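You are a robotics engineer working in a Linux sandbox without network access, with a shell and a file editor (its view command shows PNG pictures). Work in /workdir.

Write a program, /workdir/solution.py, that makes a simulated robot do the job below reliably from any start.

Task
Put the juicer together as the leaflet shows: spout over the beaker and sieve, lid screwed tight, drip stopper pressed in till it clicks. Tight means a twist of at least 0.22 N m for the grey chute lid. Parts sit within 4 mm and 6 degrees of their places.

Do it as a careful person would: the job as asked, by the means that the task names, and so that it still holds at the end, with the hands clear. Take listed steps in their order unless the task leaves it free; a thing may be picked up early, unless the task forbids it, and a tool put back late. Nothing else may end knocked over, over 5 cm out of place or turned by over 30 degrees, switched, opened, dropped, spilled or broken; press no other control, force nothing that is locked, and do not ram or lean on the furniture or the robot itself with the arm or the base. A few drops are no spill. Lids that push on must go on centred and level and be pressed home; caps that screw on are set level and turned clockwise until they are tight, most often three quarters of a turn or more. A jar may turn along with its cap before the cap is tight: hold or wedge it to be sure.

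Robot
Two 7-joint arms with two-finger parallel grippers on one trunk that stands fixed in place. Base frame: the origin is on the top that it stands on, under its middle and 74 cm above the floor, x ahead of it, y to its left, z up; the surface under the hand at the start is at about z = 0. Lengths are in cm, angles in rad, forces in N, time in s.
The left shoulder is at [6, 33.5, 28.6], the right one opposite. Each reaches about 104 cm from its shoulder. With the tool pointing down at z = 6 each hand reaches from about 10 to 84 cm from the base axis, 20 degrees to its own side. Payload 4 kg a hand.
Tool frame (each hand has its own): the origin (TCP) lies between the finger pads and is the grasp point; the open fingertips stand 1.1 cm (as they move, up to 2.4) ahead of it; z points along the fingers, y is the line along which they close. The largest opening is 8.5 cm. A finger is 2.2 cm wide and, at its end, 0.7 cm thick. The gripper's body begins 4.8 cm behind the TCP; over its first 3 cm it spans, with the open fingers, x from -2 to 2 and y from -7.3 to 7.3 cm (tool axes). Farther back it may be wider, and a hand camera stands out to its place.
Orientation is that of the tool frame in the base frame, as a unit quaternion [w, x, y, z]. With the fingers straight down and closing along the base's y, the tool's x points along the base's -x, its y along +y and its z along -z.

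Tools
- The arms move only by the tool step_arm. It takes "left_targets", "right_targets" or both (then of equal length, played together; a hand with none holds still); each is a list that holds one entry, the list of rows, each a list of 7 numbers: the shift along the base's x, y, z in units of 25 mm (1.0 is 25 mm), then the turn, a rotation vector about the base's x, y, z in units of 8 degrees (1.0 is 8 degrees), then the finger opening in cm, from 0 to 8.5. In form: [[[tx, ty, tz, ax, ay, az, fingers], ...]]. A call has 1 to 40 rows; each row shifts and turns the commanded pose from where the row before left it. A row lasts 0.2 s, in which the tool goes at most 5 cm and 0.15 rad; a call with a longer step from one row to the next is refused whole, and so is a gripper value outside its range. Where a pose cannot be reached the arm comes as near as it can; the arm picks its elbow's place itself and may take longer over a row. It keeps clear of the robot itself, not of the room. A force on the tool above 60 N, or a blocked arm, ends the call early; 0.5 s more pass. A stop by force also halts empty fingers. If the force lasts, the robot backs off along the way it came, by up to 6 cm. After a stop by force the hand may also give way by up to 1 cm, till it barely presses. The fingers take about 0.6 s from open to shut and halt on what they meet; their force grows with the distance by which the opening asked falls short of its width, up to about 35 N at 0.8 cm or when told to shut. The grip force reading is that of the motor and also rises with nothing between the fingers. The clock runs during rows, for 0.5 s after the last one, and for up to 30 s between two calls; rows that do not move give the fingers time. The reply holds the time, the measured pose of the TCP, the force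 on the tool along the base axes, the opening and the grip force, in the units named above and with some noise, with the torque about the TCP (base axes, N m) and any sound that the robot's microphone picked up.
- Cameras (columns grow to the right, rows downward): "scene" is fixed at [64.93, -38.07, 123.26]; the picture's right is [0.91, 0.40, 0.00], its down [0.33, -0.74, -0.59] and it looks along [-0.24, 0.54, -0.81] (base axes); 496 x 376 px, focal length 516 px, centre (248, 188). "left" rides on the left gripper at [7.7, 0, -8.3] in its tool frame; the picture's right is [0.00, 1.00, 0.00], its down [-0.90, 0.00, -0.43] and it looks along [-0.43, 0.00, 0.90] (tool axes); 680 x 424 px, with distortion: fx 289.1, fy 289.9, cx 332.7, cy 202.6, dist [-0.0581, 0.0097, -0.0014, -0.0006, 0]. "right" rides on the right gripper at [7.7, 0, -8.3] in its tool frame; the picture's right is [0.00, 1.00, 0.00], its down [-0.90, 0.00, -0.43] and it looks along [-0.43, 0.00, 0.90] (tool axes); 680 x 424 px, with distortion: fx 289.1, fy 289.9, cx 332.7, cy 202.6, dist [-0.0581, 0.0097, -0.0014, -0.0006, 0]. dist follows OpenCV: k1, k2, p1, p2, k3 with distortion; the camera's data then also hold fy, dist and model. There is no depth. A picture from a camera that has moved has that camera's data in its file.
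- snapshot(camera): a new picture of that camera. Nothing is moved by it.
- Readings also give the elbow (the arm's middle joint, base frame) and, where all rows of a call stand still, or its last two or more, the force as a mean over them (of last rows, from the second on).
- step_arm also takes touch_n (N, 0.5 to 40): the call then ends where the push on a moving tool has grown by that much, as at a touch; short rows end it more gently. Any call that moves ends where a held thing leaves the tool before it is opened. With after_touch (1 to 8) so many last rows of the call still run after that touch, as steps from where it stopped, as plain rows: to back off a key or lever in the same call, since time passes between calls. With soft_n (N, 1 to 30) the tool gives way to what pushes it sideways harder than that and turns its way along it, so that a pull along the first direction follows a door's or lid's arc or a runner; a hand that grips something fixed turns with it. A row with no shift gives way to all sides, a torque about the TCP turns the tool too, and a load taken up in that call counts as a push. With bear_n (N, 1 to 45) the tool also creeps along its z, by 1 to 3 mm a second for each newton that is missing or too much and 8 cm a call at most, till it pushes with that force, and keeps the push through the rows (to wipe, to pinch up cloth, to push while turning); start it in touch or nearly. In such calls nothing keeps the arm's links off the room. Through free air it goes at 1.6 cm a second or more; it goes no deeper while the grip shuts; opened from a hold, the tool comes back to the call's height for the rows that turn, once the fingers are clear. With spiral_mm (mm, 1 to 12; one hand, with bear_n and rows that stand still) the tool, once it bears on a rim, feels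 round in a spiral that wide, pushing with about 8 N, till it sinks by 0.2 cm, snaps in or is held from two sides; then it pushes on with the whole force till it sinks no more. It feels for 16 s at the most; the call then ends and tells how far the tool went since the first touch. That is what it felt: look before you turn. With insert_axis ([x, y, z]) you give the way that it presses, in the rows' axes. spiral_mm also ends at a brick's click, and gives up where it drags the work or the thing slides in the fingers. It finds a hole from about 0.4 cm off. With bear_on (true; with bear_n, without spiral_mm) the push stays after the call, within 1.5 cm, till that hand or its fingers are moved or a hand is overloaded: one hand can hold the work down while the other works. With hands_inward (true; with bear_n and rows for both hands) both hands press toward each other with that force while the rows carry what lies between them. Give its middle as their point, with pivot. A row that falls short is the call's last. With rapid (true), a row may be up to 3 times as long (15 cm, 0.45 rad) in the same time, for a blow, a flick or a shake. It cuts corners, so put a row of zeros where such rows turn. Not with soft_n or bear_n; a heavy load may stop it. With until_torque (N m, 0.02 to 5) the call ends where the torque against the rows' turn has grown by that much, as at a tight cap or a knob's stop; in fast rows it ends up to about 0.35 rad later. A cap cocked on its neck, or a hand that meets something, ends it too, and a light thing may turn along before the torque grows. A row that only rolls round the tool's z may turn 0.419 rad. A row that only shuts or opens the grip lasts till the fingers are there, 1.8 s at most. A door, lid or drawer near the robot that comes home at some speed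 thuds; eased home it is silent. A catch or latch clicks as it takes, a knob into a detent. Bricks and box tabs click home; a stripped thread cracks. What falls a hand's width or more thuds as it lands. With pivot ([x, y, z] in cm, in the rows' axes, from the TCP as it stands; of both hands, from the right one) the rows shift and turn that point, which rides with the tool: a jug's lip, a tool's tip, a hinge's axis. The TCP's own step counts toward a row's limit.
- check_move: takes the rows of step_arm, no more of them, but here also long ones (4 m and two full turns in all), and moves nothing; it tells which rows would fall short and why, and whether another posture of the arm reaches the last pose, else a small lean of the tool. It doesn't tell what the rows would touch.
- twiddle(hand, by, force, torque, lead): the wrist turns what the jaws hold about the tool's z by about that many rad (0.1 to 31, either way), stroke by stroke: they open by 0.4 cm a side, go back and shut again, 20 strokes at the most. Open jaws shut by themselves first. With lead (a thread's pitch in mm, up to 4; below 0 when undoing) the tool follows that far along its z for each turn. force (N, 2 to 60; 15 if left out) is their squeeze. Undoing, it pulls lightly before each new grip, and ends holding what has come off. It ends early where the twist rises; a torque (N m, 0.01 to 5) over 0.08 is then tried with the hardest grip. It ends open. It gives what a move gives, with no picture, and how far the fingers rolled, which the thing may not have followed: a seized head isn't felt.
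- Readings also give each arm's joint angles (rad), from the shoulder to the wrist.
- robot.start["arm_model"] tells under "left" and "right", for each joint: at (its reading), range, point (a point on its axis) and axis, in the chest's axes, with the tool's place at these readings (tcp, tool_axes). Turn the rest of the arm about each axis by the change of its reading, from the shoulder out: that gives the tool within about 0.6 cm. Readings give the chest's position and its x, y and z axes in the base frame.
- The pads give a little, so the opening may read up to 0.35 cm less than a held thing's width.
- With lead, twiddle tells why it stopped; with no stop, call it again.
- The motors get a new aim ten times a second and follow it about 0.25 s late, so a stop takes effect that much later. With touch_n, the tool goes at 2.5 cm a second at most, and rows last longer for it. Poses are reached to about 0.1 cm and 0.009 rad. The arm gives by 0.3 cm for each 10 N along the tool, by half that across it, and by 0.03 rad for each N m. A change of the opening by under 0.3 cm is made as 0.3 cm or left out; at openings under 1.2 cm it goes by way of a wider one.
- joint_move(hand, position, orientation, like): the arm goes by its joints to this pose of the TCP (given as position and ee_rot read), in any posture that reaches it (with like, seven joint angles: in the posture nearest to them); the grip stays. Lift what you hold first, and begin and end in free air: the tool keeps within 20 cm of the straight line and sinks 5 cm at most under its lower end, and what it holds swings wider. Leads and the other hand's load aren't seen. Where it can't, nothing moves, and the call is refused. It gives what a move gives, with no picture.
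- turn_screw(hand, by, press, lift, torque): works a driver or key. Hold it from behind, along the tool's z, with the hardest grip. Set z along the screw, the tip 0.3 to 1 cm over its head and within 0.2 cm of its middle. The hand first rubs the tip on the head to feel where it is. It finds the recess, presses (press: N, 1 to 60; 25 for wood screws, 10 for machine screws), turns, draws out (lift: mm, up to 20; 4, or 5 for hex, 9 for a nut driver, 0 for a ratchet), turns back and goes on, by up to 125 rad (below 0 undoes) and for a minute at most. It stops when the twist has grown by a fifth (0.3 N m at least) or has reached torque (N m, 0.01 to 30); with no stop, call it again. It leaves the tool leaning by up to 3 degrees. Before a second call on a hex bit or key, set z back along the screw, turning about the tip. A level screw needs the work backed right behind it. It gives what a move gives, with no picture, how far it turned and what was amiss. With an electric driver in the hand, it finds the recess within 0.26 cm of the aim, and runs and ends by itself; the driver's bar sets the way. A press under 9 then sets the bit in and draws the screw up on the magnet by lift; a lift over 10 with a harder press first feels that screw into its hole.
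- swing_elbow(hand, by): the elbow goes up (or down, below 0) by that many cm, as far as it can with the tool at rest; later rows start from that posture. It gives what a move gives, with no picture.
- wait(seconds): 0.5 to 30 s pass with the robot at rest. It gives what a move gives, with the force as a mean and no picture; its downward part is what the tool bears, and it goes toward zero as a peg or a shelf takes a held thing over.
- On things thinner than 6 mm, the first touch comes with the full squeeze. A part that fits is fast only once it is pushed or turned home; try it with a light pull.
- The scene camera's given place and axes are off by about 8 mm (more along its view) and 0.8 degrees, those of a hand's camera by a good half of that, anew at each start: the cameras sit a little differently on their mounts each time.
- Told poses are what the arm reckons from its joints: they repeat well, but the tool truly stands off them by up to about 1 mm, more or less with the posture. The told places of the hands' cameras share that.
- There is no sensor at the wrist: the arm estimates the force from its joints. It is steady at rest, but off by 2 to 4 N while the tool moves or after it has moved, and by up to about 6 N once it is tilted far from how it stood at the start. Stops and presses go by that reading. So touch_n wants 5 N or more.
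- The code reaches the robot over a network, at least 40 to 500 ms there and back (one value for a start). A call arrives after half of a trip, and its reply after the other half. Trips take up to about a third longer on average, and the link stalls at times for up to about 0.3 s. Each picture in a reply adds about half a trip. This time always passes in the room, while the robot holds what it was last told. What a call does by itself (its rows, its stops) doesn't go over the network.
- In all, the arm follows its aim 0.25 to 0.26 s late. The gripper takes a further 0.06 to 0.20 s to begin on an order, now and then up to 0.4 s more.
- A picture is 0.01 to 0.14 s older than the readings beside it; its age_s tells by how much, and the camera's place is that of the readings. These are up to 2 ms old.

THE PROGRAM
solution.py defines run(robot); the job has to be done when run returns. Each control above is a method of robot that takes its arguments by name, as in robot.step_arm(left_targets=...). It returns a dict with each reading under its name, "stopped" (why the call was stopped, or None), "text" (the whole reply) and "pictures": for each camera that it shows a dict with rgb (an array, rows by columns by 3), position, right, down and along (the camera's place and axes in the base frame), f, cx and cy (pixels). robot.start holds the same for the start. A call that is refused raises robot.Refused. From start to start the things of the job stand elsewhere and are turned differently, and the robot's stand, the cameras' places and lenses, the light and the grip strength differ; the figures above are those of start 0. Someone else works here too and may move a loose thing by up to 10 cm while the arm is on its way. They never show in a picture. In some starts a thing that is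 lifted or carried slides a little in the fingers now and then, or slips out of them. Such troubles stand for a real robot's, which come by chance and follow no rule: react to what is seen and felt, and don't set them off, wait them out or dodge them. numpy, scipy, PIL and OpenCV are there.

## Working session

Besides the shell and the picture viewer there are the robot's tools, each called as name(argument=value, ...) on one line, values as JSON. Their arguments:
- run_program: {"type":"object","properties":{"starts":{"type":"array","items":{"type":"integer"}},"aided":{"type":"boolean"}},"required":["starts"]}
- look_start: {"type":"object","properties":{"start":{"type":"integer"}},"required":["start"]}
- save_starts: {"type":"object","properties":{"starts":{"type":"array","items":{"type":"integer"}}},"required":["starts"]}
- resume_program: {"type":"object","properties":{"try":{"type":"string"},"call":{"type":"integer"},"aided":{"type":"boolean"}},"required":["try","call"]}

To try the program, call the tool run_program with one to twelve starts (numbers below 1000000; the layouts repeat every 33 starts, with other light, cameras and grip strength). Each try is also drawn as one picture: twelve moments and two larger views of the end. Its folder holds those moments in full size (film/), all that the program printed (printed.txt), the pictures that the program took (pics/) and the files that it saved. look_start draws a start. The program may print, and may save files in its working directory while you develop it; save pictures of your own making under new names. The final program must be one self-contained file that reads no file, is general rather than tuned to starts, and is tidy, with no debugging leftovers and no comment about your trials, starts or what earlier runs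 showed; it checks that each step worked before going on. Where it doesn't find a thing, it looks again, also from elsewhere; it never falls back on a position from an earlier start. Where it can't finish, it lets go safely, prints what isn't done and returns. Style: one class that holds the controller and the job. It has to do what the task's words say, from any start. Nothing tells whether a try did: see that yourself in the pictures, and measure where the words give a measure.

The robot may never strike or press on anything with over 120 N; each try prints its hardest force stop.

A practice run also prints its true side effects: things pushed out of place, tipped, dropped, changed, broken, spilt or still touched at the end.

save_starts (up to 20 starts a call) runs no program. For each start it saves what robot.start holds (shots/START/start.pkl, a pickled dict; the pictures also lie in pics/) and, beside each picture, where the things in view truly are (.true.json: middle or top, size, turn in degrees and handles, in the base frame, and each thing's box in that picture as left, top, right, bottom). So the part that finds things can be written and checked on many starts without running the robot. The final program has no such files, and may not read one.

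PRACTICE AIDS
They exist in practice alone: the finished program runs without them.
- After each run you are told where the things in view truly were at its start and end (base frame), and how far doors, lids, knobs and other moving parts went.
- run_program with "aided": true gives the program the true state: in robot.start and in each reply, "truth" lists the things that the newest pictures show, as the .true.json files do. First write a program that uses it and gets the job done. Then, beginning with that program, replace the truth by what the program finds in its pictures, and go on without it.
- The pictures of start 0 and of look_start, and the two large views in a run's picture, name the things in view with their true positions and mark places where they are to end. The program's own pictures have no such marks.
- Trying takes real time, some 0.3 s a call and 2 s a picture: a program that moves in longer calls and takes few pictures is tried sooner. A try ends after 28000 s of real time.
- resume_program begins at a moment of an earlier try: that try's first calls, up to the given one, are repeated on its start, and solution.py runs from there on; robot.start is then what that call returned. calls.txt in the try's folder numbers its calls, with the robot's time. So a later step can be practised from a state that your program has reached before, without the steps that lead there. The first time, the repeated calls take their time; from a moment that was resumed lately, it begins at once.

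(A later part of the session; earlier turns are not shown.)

```bash
cd /workdir; ls; ls dev; wc -l dev/*.py; cat dev/geom.py
```

```text
dev
pics
runs
shots
solution.py
start0
cal005.npy
cal006.npy
dbg.py
e1.py
e2.py
e3.py
e4.py
e5.py
e6.py
e7.py
geom.py
job0.py
job1.py
lib.py
log.sh
m1.py
m2.py
m3.py
m4.py
m5.py
m6.py
meas.py
mk.sh
mont.py
parts.py
search.py
shapes0.py
tools.py
vis.py
   49 dev/dbg.py
   14 dev/e1.py
   25 dev/e2.py
   31 dev/e3.py
   30 dev/e4.py
   13 dev/e5.py
   28 dev/e6.py
   32 dev/e7.py
  147 dev/geom.py
  244 dev/job0.py
  352 dev/job1.py
   45 dev/lib.py
   25 dev/m1.py
   31 dev/m2.py
   16 dev/m3.py
   14 dev/m4.py
   25 dev/m5.py
   26 dev/m6.py
   34 dev/meas.py
   14 dev/mont.py
   84 dev/parts.py
  115 dev/search.py
   20 dev/shapes0.py
   42 dev/tools.py
  123 dev/vis.py
 1579 total
import math
from types import SimpleNamespace as Record

import cv2
import numpy as np
from scipy.spatial.transform import Rotation

UP = np.array([0.0, 0.0, 1.0])


# ---------------------------------------------------------------- poses

def turn(vector):
    return Rotation.from_rotvec(vector).as_matrix()


def rotvec(matrix):
    return Rotation.from_matrix(matrix[:3, :3]).as_rotvec()


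def pose(position, rotation=None):
    out = np.eye(4)
    out[:3, 3] = position
    if rotation is not None:
        out[:3, :3] = rotation
    return out


def upright(position, yaw=0.0):
    return pose(position, turn(UP * math.radians(yaw)))


def inverse(frame):
    return pose(-frame[:3, 3] @ frame[:3, :3], frame[:3, :3].T)


def apply(frame, points):
    return np.asarray(points, float) @ frame[:3, :3].T + frame[:3, 3]


def nudged(frame, step):
    """The frame shifted by step[:3] and turned by step[3:], both in its own axes."""
    return frame @ pose(step[:3], turn(step[3:6]))


def shifted(frame, shift):
    return pose(frame[:3, 3] + shift, frame[:3, :3])


def unit(vectors):
    return vectors / (np.linalg.norm(vectors, axis=-1, keepdims=True) + 1e-12)


def yaw_of(frame):
    return math.degrees(math.atan2(frame[1, 0] - frame[0, 1], frame[0, 0] + frame[1, 1]))


def tilt_of(frame):
    return math.degrees(math.acos(min(1.0, max(-1.0, frame[2, 2]))))


def wrapped(angle):
    return (angle + 180.0) % 360.0 - 180.0


# ---------------------------------------------------------------- shapes

def make_shape(lathes=(), boxes=(), step=0.3):
    """A solid of turned profiles (x, y, closed loop of (r, z)) and boxes, with its edges sampled."""
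    cones, edges = [], []
    for x, y, loop in lathes:
        loop = np.array(loop, float)
        sides = unit(np.roll(loop, -1, 0) - loop)
        for i, (r, z) in enumerate(loop):
            r1, z1 = loop[(i + 1) % len(loop)]
            if max(r, r1) > 0:
                cones.append((x, y, r, z, r1, z1 + 1e-3 * (z1 == z)))
            if r > 0:
                count = max(20, int(2 * math.pi * r / step))
                angle = np.arange(count) * 2 * math.pi / count
                out = np.stack([np.cos(angle), np.sin(angle), 0 * angle], 1)
                normals = [dz * out - dr * UP for dr, dz in (sides[i - 1], sides[i])]
                edges.append(np.stack([out * r + (x, y, z), np.cross(UP, out), *normals], 1))
    axes = np.eye(3)
    for box in np.reshape(boxes, (-1, 3, 2)):
        for a, b, c in ((0, 1, 2), (1, 2, 0), (2, 0, 1)):
            count = max(2, int((box[a, 1] - box[a, 0]) / step * 1.5))
            run = np.linspace(*box[a], count + 2)[1:-1, None] * axes[a]
            for i, j in ((0, 0), (0, 1), (1, 0), (1, 1)):
                points = run + box[b, i] * axes[b] + box[c, j] * axes[c]
                edges.append(np.stack(np.broadcast_arrays(
                    points, axes[a], axes[b] * (2 * i - 1), axes[c] * (2 * j - 1)), 1))
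    edges = np.concatenate(edges)
    low, high = edges[:, 0].min(0), edges[:, 0].max(0)
    return Record(cones=np.reshape(cones, (-1, 6)), boxes=np.reshape(boxes, (-1, 3, 2)), edges=edges,
                  middle=(low + high) / 2, reach=np.linalg.norm(high - low) / 2, step=step)


def first_hit(shape, origins, rays):
    """How far along each ray the shape is met (inf where it is missed), in the shape's frame."""
    best = np.full(len(rays), np.inf)
    origins = np.broadcast_to(origins, rays.shape)
    near = np.linalg.norm(np.cross(shape.middle - origins, rays), axis=1) < shape.reach
    o, d = origins[near, None], rays[near, None]
    found = np.full(len(o), np.inf)
    with np.errstate(divide="ignore", invalid="ignore"):
        if len(shape.cones):
            x, y, r0, z0, r1, z1 = shape.cones.T
            slope = (r1 - r0) / (z1 - z0)
            ox, oy, radius, grow = o[..., 0] - x, o[..., 1] - y, r0 + slope * (o[..., 2] - z0), slope * d[..., 2]
            a = d[..., 0] ** 2 + d[..., 1] ** 2 - grow ** 2
            b = ox * d[..., 0] + oy * d[..., 1] - radius * grow
            root = np.sqrt(b * b - a * (ox * ox + oy * oy - radius * radius))
            for t in ((-b - root) / a, (-b + root) / a):
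                along = (o[..., 2] + t * d[..., 2] - z0) / (z1 - z0)
                found = np.minimum(found, np.where((t > 0) & (along >= 0) & (along <= 1), t, np.inf).min(1))
        if len(shape.boxes):
            t = (shape.boxes - o[..., None]) / d[..., None]
            enter, leave = t.min(3).max(2), t.max(3).min(2)
            found = np.minimum(found, np.where((enter < leave) & (leave > 0), np.maximum(enter, 0), np.inf).min(1))
    best[near] = found
    return best


def outline(shape, eye):
    """Points and tangents of the edges that an eye sees, and which of them are contours."""
    points, tangents, first, second = shape.edges.transpose(1, 0, 2)
    sees_first, sees_second = ((eye - points) * first).sum(1) > 0, ((eye - points) * second).sum(1) > 0
    contour = sees_first != sees_second
    keep = contour | (sees_first & ((first * second).sum(1) < 0.6))
    points, tangents, contour = [points[keep]], [tangents[keep]], [contour[keep]]
    for x, y, r0, z0, r1, z1 in shape.cones:
        count = int(math.hypot(r1 - r0, z1 - z0) / shape.step * 1.5)
        cosine = (r0 - (r1 - r0) / (z1 - z0) * (z0 - eye[2])) / (math.hypot(eye[0] - x, eye[1] - y) + 1e-9)
        if count and abs(cosine) < 0.95:
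            for side in (-1, 1):
                angle = math.atan2(eye[1] - y, eye[0] - x) + side * math.acos(cosine)
                out = np.array([math.cos(angle), math.sin(angle), 0.0])
                start, run = out * r0 + (x, y, z0), out * (r1 - r0) + UP * (z1 - z0)
                points.append(start + np.linspace(0, 1, count + 2)[1:-1, None] * run)
                tangents.append(np.tile(unit(run), (count, 1)))
                contour.append(np.ones(count, bool))
    points, tangents, contour = map(np.concatenate, (points, tangents, contour))
    rays = unit(eye - points)
    lifted = points + 0.06 * rays
    free = np.isinf(first_hit(shape, lifted, rays))
    return points[free], tangents[free], contour[free]
```

```bash
cd /workdir; cat dev/vis.py; cat dev/search.py
```

```text
# ---------------------------------------------------------------- pictures

CHANCE = 0.25


def fingertip(opening):
    """How far the fingertips stand ahead of the TCP."""
    return 5.715 * math.sqrt(1 - (opening / 11.43 - 0.085) ** 2) - 3.25


def gripper_boxes(opening):
    """Fingers, links, body and camera as boxes in the tool frame."""
    inner, tip = opening / 2, fingertip(opening)
    finger = [(1.1, inner, inner + 0.75, tip - 0.7, tip),
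              (1.1, inner, inner + 1.45, tip - 4.2, tip - 0.7),
              (1.9, inner, inner + 3.1, tip - 5.8, tip - 4.2),
              (1.9, 0.5, 5.0 + inner / 2, -7.0, tip - 5.8),
              (1.9, 0.5, 7.3, -10.0, -7.0)]
    boxes = [(-x, x, *sorted((side * y0, side * y1)), z0, z1) for x, y0, y1, z0, z1 in finger for side in (-1, 1)]
    return boxes + [(-2.0, 2.0, -4.0, 4.0, -8.0, -4.8), (-6.0, 4.5, -4.5, 4.5, -26.0, -8.0)]


def make_view(picture, tool, opening):
    rgb = picture["rgb"].astype(np.float32)
    axes = Rotation.from_matrix(np.array([picture[k] for k in ("right", "down", "along")]).T).as_matrix()
    return Record(rgb=rgb, smooth=cv2.GaussianBlur(rgb, (0, 0), 0.7), told=pose(picture["position"], axes),
                  focal=np.array([picture["f"], picture.get("fy", picture["f"])]),
                  centre=np.array([picture["cx"], picture["cy"]]), dist=picture.get("dist", np.zeros(5)),
                  tool=tool, hand=make_shape(boxes=gripper_boxes(opening), step=9.0), edges=None)


def project(view, points):
    """Pixels of points given in the camera's frame."""
    depth = np.maximum(points[..., 2], 0.5)
    x, y = points[..., 0] / depth, points[..., 1] / depth
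    k1, k2, p1, p2, k3 = view.dist
    r2 = np.minimum(x * x + y * y, 4.0)
    radial = 1 + r2 * (k1 + r2 * (k2 + r2 * k3))
    return np.stack([x * radial + 2 * p1 * x * y + p2 * (r2 + 2 * x * x),
                     y * radial + p1 * (r2 + 2 * y * y) + 2 * p2 * x * y], -1) * view.focal + view.centre


def within(view, pixels, margin=5):
    return ((pixels > margin) & (pixels < np.array(view.rgb.shape[1::-1]) - margin)).all(-1)


def sample(image, pixels, mode=cv2.INTER_LINEAR):
    pixels = pixels.astype(np.float32)
    return cv2.remap(image, pixels[..., 0], pixels[..., 1], mode, borderMode=cv2.BORDER_REPLICATE)


def unhidden(points, eye, blockers):
    """Which points an eye sees past the blockers, each a (shape, frame)."""
    free = np.ones(len(points), bool)
    for shape, frame in blockers:
        back = inverse(frame)
        origin = apply(back, eye)
        rays = apply(back, points) - origin
        length = np.linalg.norm(rays, axis=1)
        free &= first_hit(shape, origin, rays / length[:, None]) > length - 0.15
    return free


def seen_outline(view, camera, shape, frame, blockers):
    """The shape's visible edge points (own frame), their pixels and their normals in the picture."""
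    points, tangents, contour = outline(shape, apply(inverse(frame), camera[:3, 3]))
    local = inverse(camera) @ frame
    pixels = project(view, apply(local, points))
    keep = within(view, pixels) & unhidden(apply(frame, points), camera[:3, 3], [(view.hand, view.tool)] + blockers)
    along = unit(project(view, apply(local, points + 0.01 * tangents)) - pixels)
    return points[keep], pixels[keep], along[keep, ::-1] * (1, -1), contour[keep]


def edge_offsets(view, pixels, normals, width, count=5):
    """The strongest edges along each normal: their offsets in pixels and strengths from 0 to 1."""
    steps = np.arange(-width - 1.5, width + 1.6, 0.5)
    line = pixels[:, None] + steps[:, None] * normals[:, None]
    along = normals[:, None, ::-1] * (1, -1)
    colour = sum(sample(view.smooth, line + k * along, cv2.INTER_CUBIC) for k in (-1.3, 0, 1.3)) / 3
    colour = np.sqrt(np.maximum(colour, 0) + 12) * 22
    slope = np.linalg.norm(colour[:, 2:] - colour[:, :-2], axis=2)
    before, here, after = slope[:, :-2], slope[:, 1:-1], slope[:, 2:]
    strength = np.where((here > before) & (here >= after), here ** 2 / (here ** 2 + 36), 0)
    offset = steps[2:-2] + 0.25 * np.clip((before - after) / (before - 2 * here + after - 1e-6), -1, 1)
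    order = np.argsort(-strength, 1)[:, :count]
    return np.take_along_axis(offset, order, 1), np.take_along_axis(strength, order, 1)


def fit(scene, sigma, spreads=(4, 2.5, 1.5, 1.0, 0.7), start=None):
    """Fits unknowns with the given prior spread so that modelled edges lie on pictured ones.

    scene(x) lists (view, camera, shape, frame, blockers). Returns x and each entry's share of matched contour.
    """
    sigma = np.asarray(sigma, float)
    x = np.zeros(len(sigma)) if start is None else np.array(start, float)
    shares = np.zeros(len(scene(x)))
    for spread in spreads:
        trials = [scene(x + 1e-4 * step) for step in np.eye(len(x))]
        rows = []
        for i, (view, camera, shape, frame, blockers) in enumerate(scene(x)):
            points, pixels, normals, contour = seen_outline(view, camera, shape, frame, blockers)
            if len(points) < 12:
                continue
            moved = [project(view, apply(inverse(t[i][1]) @ t[i][3], points)) for t in trials]
            slopes = ((np.array(moved) - pixels) * normals).sum(2).T / 1e-4
            weights = np.where(contour, 1.0, 0.6) * min(1.0, 60 / len(points))
            rows.append((slopes, *edge_offsets(view, pixels, normals, 2 + 2.5 * spread), weights,
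                         np.full(len(points), i), contour))
        if not rows:
            break
        slopes, offsets, strengths, weights, owner, contour = map(np.concatenate, zip(*rows))
        step = np.zeros(len(x))
        for _ in range(8):
            votes = strengths * np.exp(-0.5 * ((offsets - (slopes @ step)[:, None]) / spread) ** 2)
            votes *= (weights / (votes.sum(1) + 0.3) / max(spread, 0.7) ** 2)[:, None]
            normal = slopes.T @ (slopes * votes.sum(1)[:, None]) + np.diag(sigma ** -2)
            step = np.linalg.solve(normal, slopes.T @ (votes * offsets).sum(1) - x / sigma ** 2)
        x += step
        matched = (strengths * np.exp(-0.5 * ((offsets - (slopes @ step)[:, None]) / 0.9) ** 2)).max(1)
        shares = np.bincount(owner, matched * contour, len(shares)) / (np.bincount(owner, contour, len(shares)) + 1e-9)
    return x, shares


def tones(rgb):
    """Colours as logarithms: red over green, blue over green, and brightness."""
    logs = np.log(np.maximum(rgb, 0) + 12.0)
    return np.stack([logs[..., 0] - logs[..., 1], logs[..., 2] - logs[..., 1], logs.mean(-1)], -1)


def likeness(seen, colour):
    """From 0 to 1, how like the colour the white-balanced tones are."""
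    spread = 0.07 + 0.25 * math.hypot(*colour[:2])
    return np.exp(-0.5 * (((seen - colour) / (spread, spread, 0.55)) ** 2).sum(-1))


def surface(shape, eye):
    """Up to 40 points spread over the side of the shape that an eye sees."""
    ahead = unit(shape.middle - eye)
    side = unit(np.cross(ahead, (0.3, 0.5, 0.1)))
    grid = np.mgrid[-1:1:15j, -1:1:15j].reshape(2, -1).T * shape.reach * 0.8
    rays = unit(shape.middle + grid @ (side, np.cross(ahead, side)) - eye)
    hits = first_hit(shape, eye, rays)
    met = np.isfinite(hits)
    return thinned(eye + rays[met] * hits[met, None], 40)


def thinned(items, count):
    return items[np.linspace(0, len(items) - 1, min(len(items), count)).astype(int)]


def edge_map(view):
    """For eight directions, how clearly each pixel lies on an edge across that direction."""
    if view.edges is None:
        colour = np.sqrt(np.maximum(view.smooth, 0) + 12) * 22
        across, down = (cv2.Sobel(colour, -1, *order, scale=0.125) for order in ((1, 0), (0, 1)))
        slopes = np.array([np.linalg.norm(across * math.cos(a) + down * math.sin(a), axis=2)
                           for a in np.arange(8) * math.pi / 8])
        clear = np.maximum(slopes - np.roll(slopes, 4, 0), 0) ** 2
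        view.edges = np.array([cv2.GaussianBlur(cv2.dilate(x, None), (0, 0), 0.7) for x in clear / (clear + 25)])
        view.edges[:, blind(view)] = CHANCE
    return view.edges


def blind(view):
    """The pixels that show nothing of the room: the gripper and the picture's border."""
    height, width = view.rgb.shape[:2]
    pixels = np.mgrid[0:height:4, 0:width:4][::-1].transpose(1, 2, 0) + 1.5
    lens = np.array([(view.focal[0], 0, view.centre[0]), (0, view.focal[1], view.centre[1]), (0, 0, 1)])
    flat = cv2.undistortPoints(pixels.reshape(-1, 1, 2), lens, np.array(view.dist, float))[:, 0]
    local = inverse(view.tool) @ view.told
    hits = first_hit(view.hand, local[:3, 3], unit(np.c_[flat, np.ones(len(flat))]) @ local[:3, :3].T)
    mask = cv2.resize(np.uint8(np.isfinite(hits)).reshape(pixels.shape[:2]), (width, height)) > 0
    mask[[0, -1]] = mask[:, [0, -1]] = True
    return mask


def pixels_of(view, local, points):
    """Row and column of each point in each of the poses, which are given in the camera's frame."""
    pixels = project(view, np.float32(points @ local[:, :3, :3].transpose(0, 2, 1) + local[:, None, :3, 3]))
    return tuple(np.clip(np.round(pixels[..., ::-1]), 0, np.array(view.rgb.shape[:2]) - 1).astype(int).transpose(2, 0, 1))


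def match(view, camera, shape, frames):
    """How well the outline lies on pictured edges in each of these poses, which must be much alike."""
    local = inverse(camera) @ frames
    middle = local[len(local) // 2]
    points, tangents, contour = (thinned(items, 130) for items in outline(shape, inverse(middle)[:3, 3]))
    weights = np.where(contour, 1.0, 0.5)
    along = project(view, apply(middle, points + 0.01 * tangents)) - project(view, apply(middle, points))
    layer = (np.round(np.arctan2(along[:, 1], along[:, 0]) * 8 / math.pi).astype(int) + 4) % 8
    return edge_map(view)[(layer, *pixels_of(view, local, points))] @ weights / weights.sum()


def resting_poses(shape, is_round):
    """The ways in which the shape can lie on a level top at height 0, its middle over the origin; upright first."""
    points, poses = shape.edges[:, 0] - shape.middle, []
    for around in (0,) if is_round else (0, 90):
        turns = [turn((0, a, 0)) @ turn(UP * math.radians(around)) for a in np.radians(np.arange(360))]
        heights = np.array([-(points @ rotation[2]).min() for rotation in turns])
        for a in range(1, 180) if around else range(181):
            if heights[a] <= heights[np.arange(a - 6, a + 7)].min():
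                poses.append(pose(UP * heights[a] - turns[a] @ shape.middle, turns[a]))
    return poses


def candidates(views, shape, colour, poses, centres, step, count=6):
    """The likeliest places of a shape in any of the poses, within 3 cm of the centres.

    views: (view, camera, white-balanced tones) each.
    """
    side = np.arange(-round(3 / step), round(3 / step) + 1) * step
    offsets = np.array([(x, y, 0) for x in side for y in side])
    paints = [np.where(blind(view), 0.0, likeness(seen, colour)) for view, _, seen in views]
    found = []
    for centre in centres:
        watching = [(view, camera, paint) for (view, camera, _), paint in zip(views, paints)
                    if within(view, project(view, apply(inverse(camera), centre)), -15)]
        for frame in poses if watching else ():
            frames = np.tile(shifted(frame, centre), (len(offsets), 1, 1))
            frames[:, :3, 3] += offsets
            shares = []
            for view, camera, paint in watching:
                points = surface(shape, apply(inverse(shifted(frame, centre)), camera[:3, 3]))
                shares.append(paint[pixels_of(view, inverse(camera) @ frames, points)].sum(1) / max(1, len(points)))
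            if np.max(shares) < 0.15:
                break
            scores = sum((match(view, camera, shape, frames) - CHANCE) * np.sqrt(share)
                         for (view, camera, _), share in zip(watching, shares)) / math.sqrt(len(watching))
            found.append((scores.max(), frames[scores.argmax()]))
    best = []
    for _, frame in sorted(found, key=lambda entry: -entry[0]):
        near = [np.linalg.norm(apply(frame, shape.middle) - apply(other, shape.middle)) < 1.5 for other in best]
        alike = [np.linalg.norm(rotvec(inverse(other) @ frame)) < 0.6 for other in best]
        if len(best) < count and sum(near) < 3 and not np.logical_and(near, alike).any():
            best.append(frame)
    return best
```

```bash
cd /workdir; cat dev/parts.py
```

```text
# ---------------------------------------------------------------- the juicer

def ring(inner, outer, low, high):
    return [(inner, low), (outer, low), (outer, high), (inner, high)]


def turned(*loops, step=0.3):
    return make_shape([(0, 0, loop) for loop in loops], step=step)


TUMBLER = turned([(0, 0), (2.58, 0), (2.9, 8.4), (2.69, 8.4), (2.42, 0.4), (0, 0.4)])

# Each shape has its origin in the middle of its foot; the spout and the beaker's ring lie toward -y.
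SHAPES = {
    "base": make_shape(
        [(0, 0, [(0, 0), (6, 0), (6, 1.5), (5.65, 9.4), (5.5, 9.8), (5.1, 10), (0.5, 10), (0.5, 14.47),
                 (0.38, 14.6), (0, 14.6)]),
         (0, -10, ring(2.74, 3.14, 0.5, 1.02)), (0, 10, ring(2.74, 3.14, 0.5, 1.02))],
        [(-3.6, 3.6, 3.12, 3.6, 10, 10.62), (-3.6, 3.6, -3.6, -3.12, 10, 10.62),
         (3.12, 3.6, -3.6, 3.6, 10, 10.62), (-3.6, -3.12, -3.6, 3.6, 10, 10.62)]),
    "beaker": TUMBLER,
    "cup": TUMBLER,
    "sieve": turned([(0, 0), (2.05, 0), (2.35, 1.75), (2.95, 1.75), (2.95, 2.9), (2.65, 2.9), (2.65, 2.08),
                     (2.12, 2.08), (1.85, 0.1), (0, 0.1)]),
    "bowl": make_shape(
        [(0, 0, [(0.555, 0.8), (5.4, 0.8), (5.4, 6), (5.13, 6), (4.99, 5.84), (5, 1.17), (1.1, 1.17), (1.1, 2.2),
                 (0.555, 2.2)]),
         (0, -8.6, ring(0.42, 0.845, 2.4, 3.34))],
        [(-0.97, 0.97, -9.65, -5.2, 1.3, 2.36), (-1.68, 1.68, 5.1, 8.0, 1.3, 3.33),
         (-1.68, 1.68, 8.6, 9.05, 1.3, 3.33), (1.22, 1.68, 8.0, 8.6, 1.3, 3.33), (-1.68, -1.22, 8.0, 8.6, 1.3, 3.33),
         (1.4, 1.68, 9.05, 10, 1.3, 2.9), (-1.68, -1.4, 9.05, 10, 1.3, 2.9)]),
    "gate": make_shape(boxes=[(-1.285, 1.285, -0.57, 0.57, 2.05, 3.55), (-1.13, 1.13, -0.21, 0.21, 0, 2.05)],
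                       step=0.2),
    "stopper": turned([(0, 0), (0.38, 0), (0.38, 0.9), (0.85, 0.9), (0.85, 2.15), (0.78, 2.33), (0.6, 2.4), (0, 2.4)],
                      step=0.15),
    "seal": turned([(1.17, 0), (1.8, 0), (1.8, 1.28), (1.26, 1.28), (1.15, 1.15)], step=0.2),
    "wiper": turned(ring(4.42, 4.88, 4.8, 6), ring(4.42, 4.88, 0, 0.5)),
    "basket": turned([(1.9, 0), (3.25, 0), (4.05, 5), (4.23, 5), (4.24, 7), (3.82, 7), (3.82, 5), (3.03, 0.4),
                      (1.9, 0.3)]),
    "auger": turned([(0, 0), (1.98, 0), (1.98, 0.5), (2.34, 1), (2.34, 1.8), (1.8, 3.2), (1.2, 3.78), (0.8, 3.78),
                     (0.8, 5.66), (0.68, 5.8), (0, 5.8)], step=0.2),
    "lid": turned([(5.55, 0), (5.85, 0), (5.85, 3.6), (2.3, 3.6), (2.3, 8), (1.88, 8), (1.88, 3.3), (5.55, 3.3)]),
    "hopper": turned([(2.45, 0), (2.7, 0), (2.7, 1.5), (4.3, 3.1), (4.3, 4.2), (4.05, 4.2), (4.05, 3.3), (2.42, 1.52),
                      (1.87, 1.5), (1.87, 1.25), (2.45, 1.25)]),
    "pusher": turned([(0, 0), (1.72, 0), (1.72, 4.6), (2.25, 4.6), (2.25, 5), (1.4, 5), (1.4, 8.45), (1.3, 8.7),
                      (1.05, 8.8), (0, 8.8)], step=0.25),
}


def part(host, seat, entry, width, tip, wall=0.0, spins=24, leans=(0, 10, -10, 20, -20), play=0.25):
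    """A step of the leaflet.

    host, seat: what the part goes on and where; entry: how far above the seat it first meets the host;
    width, tip: the gripped width and the fingertips' height on the part; wall: the radius of a pinched wall;
    spins: in how many turns about its axis it is the same; leans: the tool's allowed leans in degrees.
    """
    return Record(host=host, seat=seat, entry=entry, width=width, tip=tip, wall=wall, spins=spins, leans=leans, play=play)


LEAFLET = {
    "cup": part("base", (0, 10, 0.58), 0.5, 5.8, 6.9),
    "beaker": part("base", (0, -10, 0.58), 0.5, 5.8, 6.9),
    "sieve": part("beaker", (0, 0, 6.65), 1.75, 5.9, 1.6),
    "bowl": part("base", (0, 0, 10), 4.6, 0.52, 3.9, wall=5.14, spins=1, leans=(0,)),
    "gate": part("bowl", (0, 8.3, 1.6), 1.75, 1.2, 2.2, spins=2, leans=(0, 10, -10)),
    "stopper": part("bowl", (0, -8.6, 2.47), 0.9, 1.7, 1.1, leans=(0,), play=0.6),
    "seal": part("bowl", (0, 0, 1.17), 3.45, 3.6, 0.6, leans=(4, -4)),
    "wiper": part("bowl", (0, 0, 1.17), 4.85, 0.6, 5.0, wall=4.58, leans=(0,)),
    "basket": part("bowl", (0, 0, 1.17), 6.0, 0.59, 6.1, wall=3.955, leans=(0,)),
    "auger": part("bowl", (0, 0, 2.45), 2.2, 1.6, 4.1, leans=(0,), play=0.8),
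    "lid": part("bowl", (0, 0, 5.2), 2.0, 4.6, 5.9, leans=(0,), play=0.65),
    "hopper": part("lid", (0, 0, 6.75), 1.25, 0.4, 3.3, wall=4.1, leans=(0,), play=0.6),
    "pusher": part("hopper", (0, 0, -3.1), 4.6, 2.8, 6.9, leans=(0,), play=0.8),
}

# Tones, as against the middle tone of the room.
COLOURS = {
    "base": (0.08, -0.07, 0.0), "beaker": (0.6, -0.66, -0.6), "cup": (0.05, 0.04, -1.2), "sieve": (0.05, 0.01, 0.0),
    "bowl": (0.0, 0.04, -0.14), "gate": (0.18, -0.8, -0.2), "stopper": (0.55, -0.6, -0.2), "seal": (0.82, -0.06, -0.4),
    "wiper": (-0.38, -0.45, -0.45), "basket": (0.06, 0.01, -0.8), "auger": (0.39, -0.33, -0.62),
    "lid": (0.01, 0.03, 0.0), "hopper": (0.09, -0.09, 0.18), "pusher": (0.06, 0.01, -1.0),
}
```

```bash
cd /workdir; cat dev/job1.py
```

```text
# ---------------------------------------------------------------- the robot

DOWN = np.diag([-1.0, 1.0, -1.0])
SHOULDER = np.array([6.0, 33.5, 28.6])
WRIST = 31.0
LENS, SIGHT = np.array([7.7, 0.0, -8.3]), np.array([-0.43, 0.0, 0.903])
SLIDES = np.array([(x, 0, z, 0, pitch, 0) for x in np.arange(-8, 9) * 0.14 for z in np.arange(-8, 9) * 0.14
                   for pitch in np.arange(-5, 6) * 0.05])


def tool_axes(yaw, lean=0.0):
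    return turn(UP * math.radians(yaw)) @ turn([0, math.radians(lean), 0]) @ DOWN


def heading(tool):
    """The wrist's roll in degrees, counted from the end of its range."""
    out = apply(tool, (0, 0, -WRIST)) - SHOULDER
    return (math.degrees(math.atan2(out[1], out[0])) - yaw_of(tool[:3, :3] @ DOWN) + 25) % 360 - 25


def viewpoint(target, distance, yaw, lean):
    """The tool pose from which its camera looks at the target."""
    axes = tool_axes(yaw, lean)
    return pose(np.asarray(target) - axes @ (LENS + distance * SIGHT), axes)


def box_gaps(points, boxes):
    """Each point's distance from the nearest box, below 0 inside."""
    beyond = np.maximum(boxes[..., 0] - points[:, None], points[:, None] - boxes[..., 1])
    return (np.linalg.norm(np.maximum(beyond, 0), axis=2) + np.minimum(beyond.max(2), 0)).min(1)


class Setback(Exception):
    """A step went wrong and has to be begun again."""


class Job:
    def __init__(self, robot):
        self.robot = robot
        self.reading = robot.start
        self.jaws = {"left": 8.5, "right": 8.5}
        self.mount = np.zeros(6)
        self.where = {}
        self.held = self.grip = self.first_grip = None
        self.clicked = False

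    def tool(self, hand="left"):
        w, x, y, z = self.reading[hand + "_ee_rot"]
        return pose(self.reading[hand + "_position"], Rotation.from_quat([x, y, z, w]).as_matrix())

    def follow(self, path, hand="left", speed=4.0, jaws=None, rest=0, **options):
        if jaws is not None:
            self.jaws[hand] = jaws
        rows, last = [], self.tool(hand)
        for frame in path:
            shift, spin = frame[:3, 3] - last[:3, 3], rotvec(frame[:3, :3] @ last[:3, :3].T)
            count = max(1, math.ceil(np.linalg.norm(shift) / speed), math.ceil(np.linalg.norm(spin) / 0.145))
            rows += [np.r_[shift / 2.5, np.degrees(spin) / 8] / count] * count
            last = frame
        rows = [[*map(float, row), float(self.jaws[hand])] for row in rows + [np.zeros(6)] * rest]
        for first in range(0, len(rows), 40):
            self.reading = self.robot.step_arm(**{hand + "_targets": [rows[first:first + 40]]}, **options)
            stopped = self.reading["stopped"]
            self.clicked |= "snap" in self.reading["text"] or "click" in self.reading["text"]
            if self.held:
                self.where[self.held] = self.tool() @ self.grip
                if "left the tool" in (stopped or "") or self.reading["left_opening"] < 0.5 * LEAFLET[self.held].width:
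                    self.lose("slipped out of the fingers")
            if stopped and not options:
                raise Setback("the arm was stopped on its way")
            if stopped:
                return

    def lose(self, why):
        self.last_seen = self.where.pop(self.held)[:3, 3]
        self.held = None
        raise Setback(why)

    def shift(self, by, hand="left", **options):
        self.follow([shifted(self.tool(hand), by)], hand, **options)

    def set_jaws(self, opening):
        self.follow([], jaws=opening, rest=1)

    def points(self, name):
        return apply(self.where[name], SHAPES[name].edges[::2, 0])

    def travel(self, goal, jaws=None):
        start = self.tool()
        ends = np.array([start[:3, 3], goal[:3, 3]]) - SHOULDER
        radius, bearing = np.hypot(ends[:, 0], ends[:, 1]), np.arctan2(ends[:, 1], ends[:, 0])
        yaws = [yaw_of(frame[:3, :3] @ DOWN) for frame in (start, goal)]
        roll = math.degrees(self.reading["left_joint angles"][6]) + 155
        rough = math.degrees(bearing[1] - bearing[0]) - heading(goal) + roll
        swing = rough + wrapped(yaws[1] - yaws[0] - rough)
        leans = [rotvec(tool_axes(yaw).T @ frame[:3, :3]) for yaw, frame in zip(yaws, (start, goal))]
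        count = max(1, math.ceil(np.linalg.norm(ends[1] - ends[0]) / 6), math.ceil(abs(swing) / 16))
        hand = make_shape(boxes=gripper_boxes(self.jaws["left"]), step=3.0).edges[:, 0]
        if self.held:
            hand = np.vstack([hand, apply(self.grip, SHAPES[self.held].edges[::8, 0])])
        others = np.vstack([self.points(n)[::3] for n in self.where if n != self.held] + [np.zeros((1, 3))])
        path, floors = [], []
        for s in np.linspace(0, 1, count + 1):
            r, b = np.interp(s, (0, 1), radius), np.interp(s, (0, 1), bearing)
            frame = pose(SHOULDER + (r * math.cos(b), r * math.sin(b), np.interp(s, (0, 1), ends[:, 2])),
                         tool_axes(yaws[0] + s * swing) @ turn(leans[0] + s * (leans[1] - leans[0])))
            body = apply(frame, hand)
            near = np.linalg.norm(body[:, None, :2] - others[None, :, :2], axis=2) < 4.5
            lack = np.where(near, others[None, :, 2] + 2.0 - body[:, None, 2], -np.inf).max()
            path.append(frame)
            floors.append(frame[2, 3] + max(0.0, lack))
        floors = np.array(floors)
        heights = np.minimum(np.maximum.accumulate(floors), np.maximum.accumulate(floors[::-1])[::-1])
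        heights = np.maximum(heights, np.maximum(np.r_[heights[1:], 0], np.r_[0, heights[:-1]]))
        for frame, height in zip(path, heights):
            frame[2, 3] = height
        self.follow(path + [goal], jaws=jaws)
        if np.linalg.norm((self.tool() - goal)[:3, 3]) > 1.5:
            raise Setback("the arm fell short")

    def look(self, hand="left"):
        return make_view(self.robot.snapshot(camera=hand)["pictures"][hand], self.tool(hand),
                         min(8.5, self.reading[hand + "_opening"]))

    def camera(self, view):
        return nudged(view.told, self.mount)

    def blockers(self, *but):
        return [(SHAPES[n], f) for n, f in self.where.items() if n not in but]

    def calibrate(self):
        base, views = self.where["base"], []
        middle = apply(base, (0, 0, 10))
        for distance, yaw, lean in ((25, -260, -5), (22, -180, -35), (32, -180, -5), (24, -110, -5), (24, -40, 30)):
            self.travel(viewpoint(middle, distance, yaw, lean))
            views.append(self.look())
        others = self.blockers("base")
        x, shares = fit(lambda x: [(v, nudged(v.told, x[:6]), SHAPES["base"], nudged(base, np.r_[x[6:9], 0, 0, x[9]]), others)
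                                   for v in views], [0.4] * 3 + [0.01] * 3 + [1, 1, 1, 0.05], (8, 6, 4, 2.5, 1.5, 1, 0.7, 0.7))
        self.mount, self.where["base"] = x[:6], nudged(base, np.r_[x[6:9], 0, 0, x[9]])
        print("mount", x[:6].round(4), "base", self.where["base"][:3, 3].round(3), yaw_of(self.where["base"]), shares.round(2))

    def refine(self, views, name, frame, sigma, spreads=(4, 2.5, 1.5, 1.0, 0.7)):
        """The part's pose near this one that fits the views best, and how much of its outline each shows."""
        others, middle = self.blockers(name), pose(SHAPES[name].middle * UP)
        place = lambda x: nudged(frame @ middle, x) @ inverse(middle)
        x, shares = fit(lambda x: [(v, self.camera(v), SHAPES[name], place(x), others) for v in views], sigma, spreads)
        print("   fit", name, x[:3].round(3), np.degrees(x[3:]).round(2), shares.round(2), "->", place(x)[:3, 3].round(2))
        return place(x), shares

    def cost(self, tool, opening, others):
        out = apply(tool, (0, 0, -WRIST)) - SHOULDER
        reach = np.linalg.norm(out)
        total = ((heading(tool) - 160) / 110) ** 6 + ((heading(tool) - 170) / 150) ** 2
        total += math.exp(min(20, (25.8 - reach) * 2)) + math.exp(min(20, reach - 68))
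        total += math.exp(min(20, 13 - np.linalg.norm((apply(tool, (8, 0, -9)) - SHOULDER)[:2])))
        boxes = np.reshape(gripper_boxes(opening) + [(4.5, 10.5, -2.5, 2.5, -12, -6)], (-1, 3, 2))
        boxes[:, 2, 0] = -40
        back = inverse(tool)
        for points in others:
            local = apply(back, points)
            local = local[(np.abs(local[:, :2]) < 13).all(1) & (local[:, 2] < 5)]
            if len(local):
                total += 10 * math.exp(-box_gaps(local, boxes).min() / 0.3)
        return total

    def goal(self, name):
        step = LEAFLET[name]
        return self.where[step.host] @ pose(step.seat)

    def gap(self, name):
        return min(8.5, LEAFLET[name].width + 1.6)

    def grips(self, name):
        step = LEAFLET[name]
        for lean in step.leans:
            for side in (0, 180) if step.wall else (0,):
                for around in range(0, 360, 90) if step.spins == 1 else (0,):
                    pads = pose((0, step.wall, step.tip + 1.1), tool_axes(side, lean))
                    yield upright((0, 0, 0), around) @ pads @ pose((0, 0, 1.1 - fingertip(step.width))), lean

    def best_spin(self, name, frame, grip, opening, others):
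        options = [frame @ upright((0, 0, 0), a) for a in np.arange(LEAFLET[name].spins) * 360 / LEAFLET[name].spins]
        costs = [self.cost(f @ grip, opening, others) for f in options]
        return min(costs), options[int(np.argmin(costs))]

    def plan(self, name):
        others = [self.points(n) for n in self.where if n != name]
        plans = []
        for grip, lean in self.grips(name):
            take, start = self.best_spin(name, self.where[name], grip, self.gap(name), others)
            put, end = self.best_spin(name, self.goal(name), grip, LEAFLET[name].width + 0.8, others)
            plans.append((take + put + (lean / 20) ** 2 + lean / 100, start, end, grip, lean, take, put))
        cost, start, end, grip, lean, take, put = min(plans, key=lambda p: p[0])
        print(name, "plan", round(take, 2), round(put, 2), "lean", lean, "yaws", round(yaw_of((start @ grip)[:3, :3] @ DOWN)), round(yaw_of((end @ grip)[:3, :3] @ DOWN)))
        return start, inverse(self.goal(name)) @ end, grip

    def confirm(self, name, views):
        """Makes sure that the part still stands where it was seen."""
        frame, shares = self.refine(views, name, self.where[name], [1, 1, 0.05, 1e-4, 1e-4, 0.1 if LEAFLET[name].spins < 3 else 1e-4])
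        if shares.min() < 0.5:
            self.last_seen = self.where.pop(name)[:3, 3]
            raise Setback("is no longer where it was")
        self.where[name] = frame

    def fetch(self, name):
        step = LEAFLET[name]
        if name not in self.where:
            self.find(name)
        self.where[name], spin, grip = self.plan(name)
        self.travel(shifted(self.where[name] @ grip, UP * 11), jaws=self.gap(name))
        views = [self.look()]
        self.confirm(name, views)
        top = SHAPES[name].edges[:, 0, 2].max()
        self.follow([shifted(self.where[name] @ grip, UP * (top - step.tip + 1))], speed=2.5)
        views.append(self.look())
        self.confirm(name, views)
        taking = self.where[name] @ grip
        self.follow([shifted(taking, UP * (top - step.tip + 0.7)), taking], speed=0.5, touch_n=8)
        if (self.tool() - taking)[2, 3] > 0.4:
            raise Setback("something is in the way of the fingers")
        self.set_jaws(3.3 if name == "seal" else 0)
        if abs(self.reading["left_opening"] - step.width + 0.1) > 0.4:
            self.last_seen = self.where.pop(name)[:3, 3]
            raise Setback("the fingers missed it")
        self.held, self.first_grip = name, inverse(self.tool()) @ self.where[name]
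        self.first_grip[1, 3] = inverse(grip)[1, 3]
        self.sense_grip(fresh=True)
        self.first_grip = self.grip
        self.shift(UP * 3, speed=1)
        return spin

    def sense_grip(self, fresh=False):
        """Looks how the held part lies in the fingers now."""
        view, name = self.look(), self.held
        shape, camera, others = SHAPES[name], self.camera(view), self.blockers(name)
        pads = pose((0, 0, fingertip(LEAFLET[name].width) - 0.8))
        curve = np.array([0, 0, 0, 0, 0, 1 / self.first_grip[1, 3] if LEAFLET[name].wall else 0])
        grip = lambda x: nudged(pads, x + x[0] * curve) @ inverse(pads) @ self.first_grip
        scene = lambda x: [(view, camera, shape, view.tool @ grip(x), others)]
        x, (share,) = fit(scene, (0.1, 0.08, 0.04, 0.005, 0.007, 0.01))
        self.grip = grip(x)
        text = "%s %s %.2f" % (x[:3].round(2), np.degrees(x[3:]).round(1), share)
        scores = match(view, camera, shape, view.tool @ np.array([grip(x) for x in SLIDES]))
        for pitch, margin in ((0.007, 0.09), (0.1, 0.13))[:0 if fresh else 2]:
            rough = SLIDES[np.argmax(scores * (np.abs(SLIDES[:, 4]) < 3 * pitch))]
            fits = [fit(scene, (0.5, 0.1, 0.5, 0.015, pitch, 0.02), start=start) for start in (x, rough)]
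            slid, (better,) = max(fits, key=lambda result: result[1])
            text += " | %s p%.1f %.2f" % (slid[:3].round(2), math.degrees(slid[4]), better)
            if better > share + margin:
                self.grip, share = grip(slid), better
                text += " SLID"
        if "SLID" in text:
            self.first_grip = self.grip
        print("   grip", name, text, self.robot.inhand(name, fresh))
        self.where[name] = view.tool @ self.grip
        return view

    def short(self, name):
        return (self.where[name] - self.goal(name))[2, 3]

    def insert(self, name, spin):
        step = LEAFLET[name]
        hover = lambda seat: shifted(seat, UP * (step.entry + 0.9)) @ inverse(self.grip)
        self.travel(hover(self.goal(name) @ spin))
        for _ in range(6):
            view = self.sense_grip()
            host, (share,) = self.refine([view], step.host, self.where[step.host], [0.1, 0.1, 0.01, 0.001, 0.001, 0.01 if step.host == "bowl" else 0.001], (2.5, 1.5, 1, 0.7))
            seat = (host if share > 0.45 else self.where[step.host]) @ pose(step.seat) @ spin
            error = inverse(self.tool()) @ hover(seat)
            print("   off", error[:3, 3].round(2), np.degrees(rotvec(error)).round(1))
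            if np.linalg.norm(error[:3, 3]) > 0.35 or np.linalg.norm(rotvec(error)) > 0.03:
                self.follow([hover(seat)], speed=0.5, touch_n=7)
                continue
            if name == "seal":
                self.follow([hover(seat), shifted(seat, 1.6 * UP) @ inverse(self.grip)], speed=0.4, touch_n=7)
                self.set_jaws(0)
            self.follow([hover(seat)] * (name != "seal") + [shifted(seat, -0.4 * UP) @ inverse(self.grip)], speed=0.3, touch_n=7)
            print("   short", self.short(name).round(2))
            if self.short(name) > step.play:
                self.follow([], rest=2, bear_n=25 if name == "seal" else 10, spiral_mm=3, insert_axis=[0, 0, -1])
                print("   short", self.short(name).round(2))
            self.sense_grip()
            if self.short(name) <= step.play or name == "seal":
                return
            self.follow([hover(seat)], speed=1.5)
        raise Setback("does not go in")

    def release(self):
        name, self.held = self.held, None
        self.set_jaws(max(1.4, self.reading["left_opening"] + 0.8))

    def press(self, name, opening):
        """Presses a push fit home with the fingertips."""
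        top = apply(self.goal(name), (0, 0, SHAPES[name].edges[:, 0, 2].max()))
        home = pose(top, self.tool()[:3, :3]) @ pose((0, 0, -fingertip(opening)))
        self.shift(UP * 4, speed=1.5)
        self.follow([shifted(home, UP * 2)], jaws=opening, rest=4)
        self.follow([shifted(home, -UP * 0.3)], speed=0.3, touch_n=6)
        self.clicked = False
        for force in (25, 35, 45):
            self.follow([], rest=6, bear_n=force)
            print("   pressed", (self.tool() - home)[2, 3].round(2))
            if self.clicked if name == "stopper" else (self.tool() - home)[2, 3] < 0.15:
                return
        raise Setback("does not go home")

    def screw_lid(self):
        self.reading = self.robot.twiddle(hand="left", by=12, force=30, torque=0.32, lead=4)
        self.jaws["left"] = self.reading["left_opening"]

    def check(self, name):
        self.shift(UP * 7, speed=2)
        view = self.look()
        sigma = [0.3, 0.3, 0.15, 0.02, 0.02, 0.05 if LEAFLET[name].spins < 3 else 1e-4]
        self.where[name], (share,) = self.refine([view], name, shifted(self.where[name], -UP * self.short(name)), sigma)
        error = inverse(self.goal(name)) @ self.where[name]
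        print("   RESULT", name, error[:3, 3].round(2), round(tilt_of(error), 1), round(yaw_of(error), 1), share.round(2))
        self.where[name] = self.goal(name) @ upright(error[:3, 3] * (0.5, 0.5, 0), yaw_of(error))

    def put_on(self, name):
        self.insert(name, self.fetch(name))
        self.release()
        if name == "stopper":
            self.press(name, 0)
        elif name == "seal" and self.short(name) > 0.2:
            self.press(name, 2.3)
        elif name == "lid":
            self.screw_lid()
        self.check(name)

    def assemble(self, name):
        for _ in range(4):
            try:
                self.put_on(name)
                return True
            except Setback as why:
                print("SETBACK", name, why)
                if self.held:
                    return False
                self.follow([], jaws=self.gap(name), rest=1)
                self.shift(UP * 8)
        return False

    def survey(self):
        views = []
        for y in (65, 35, 5):
            self.travel(viewpoint((27, y, 0), 44, 180, 16))
            views.append(self.look())
        return views
```

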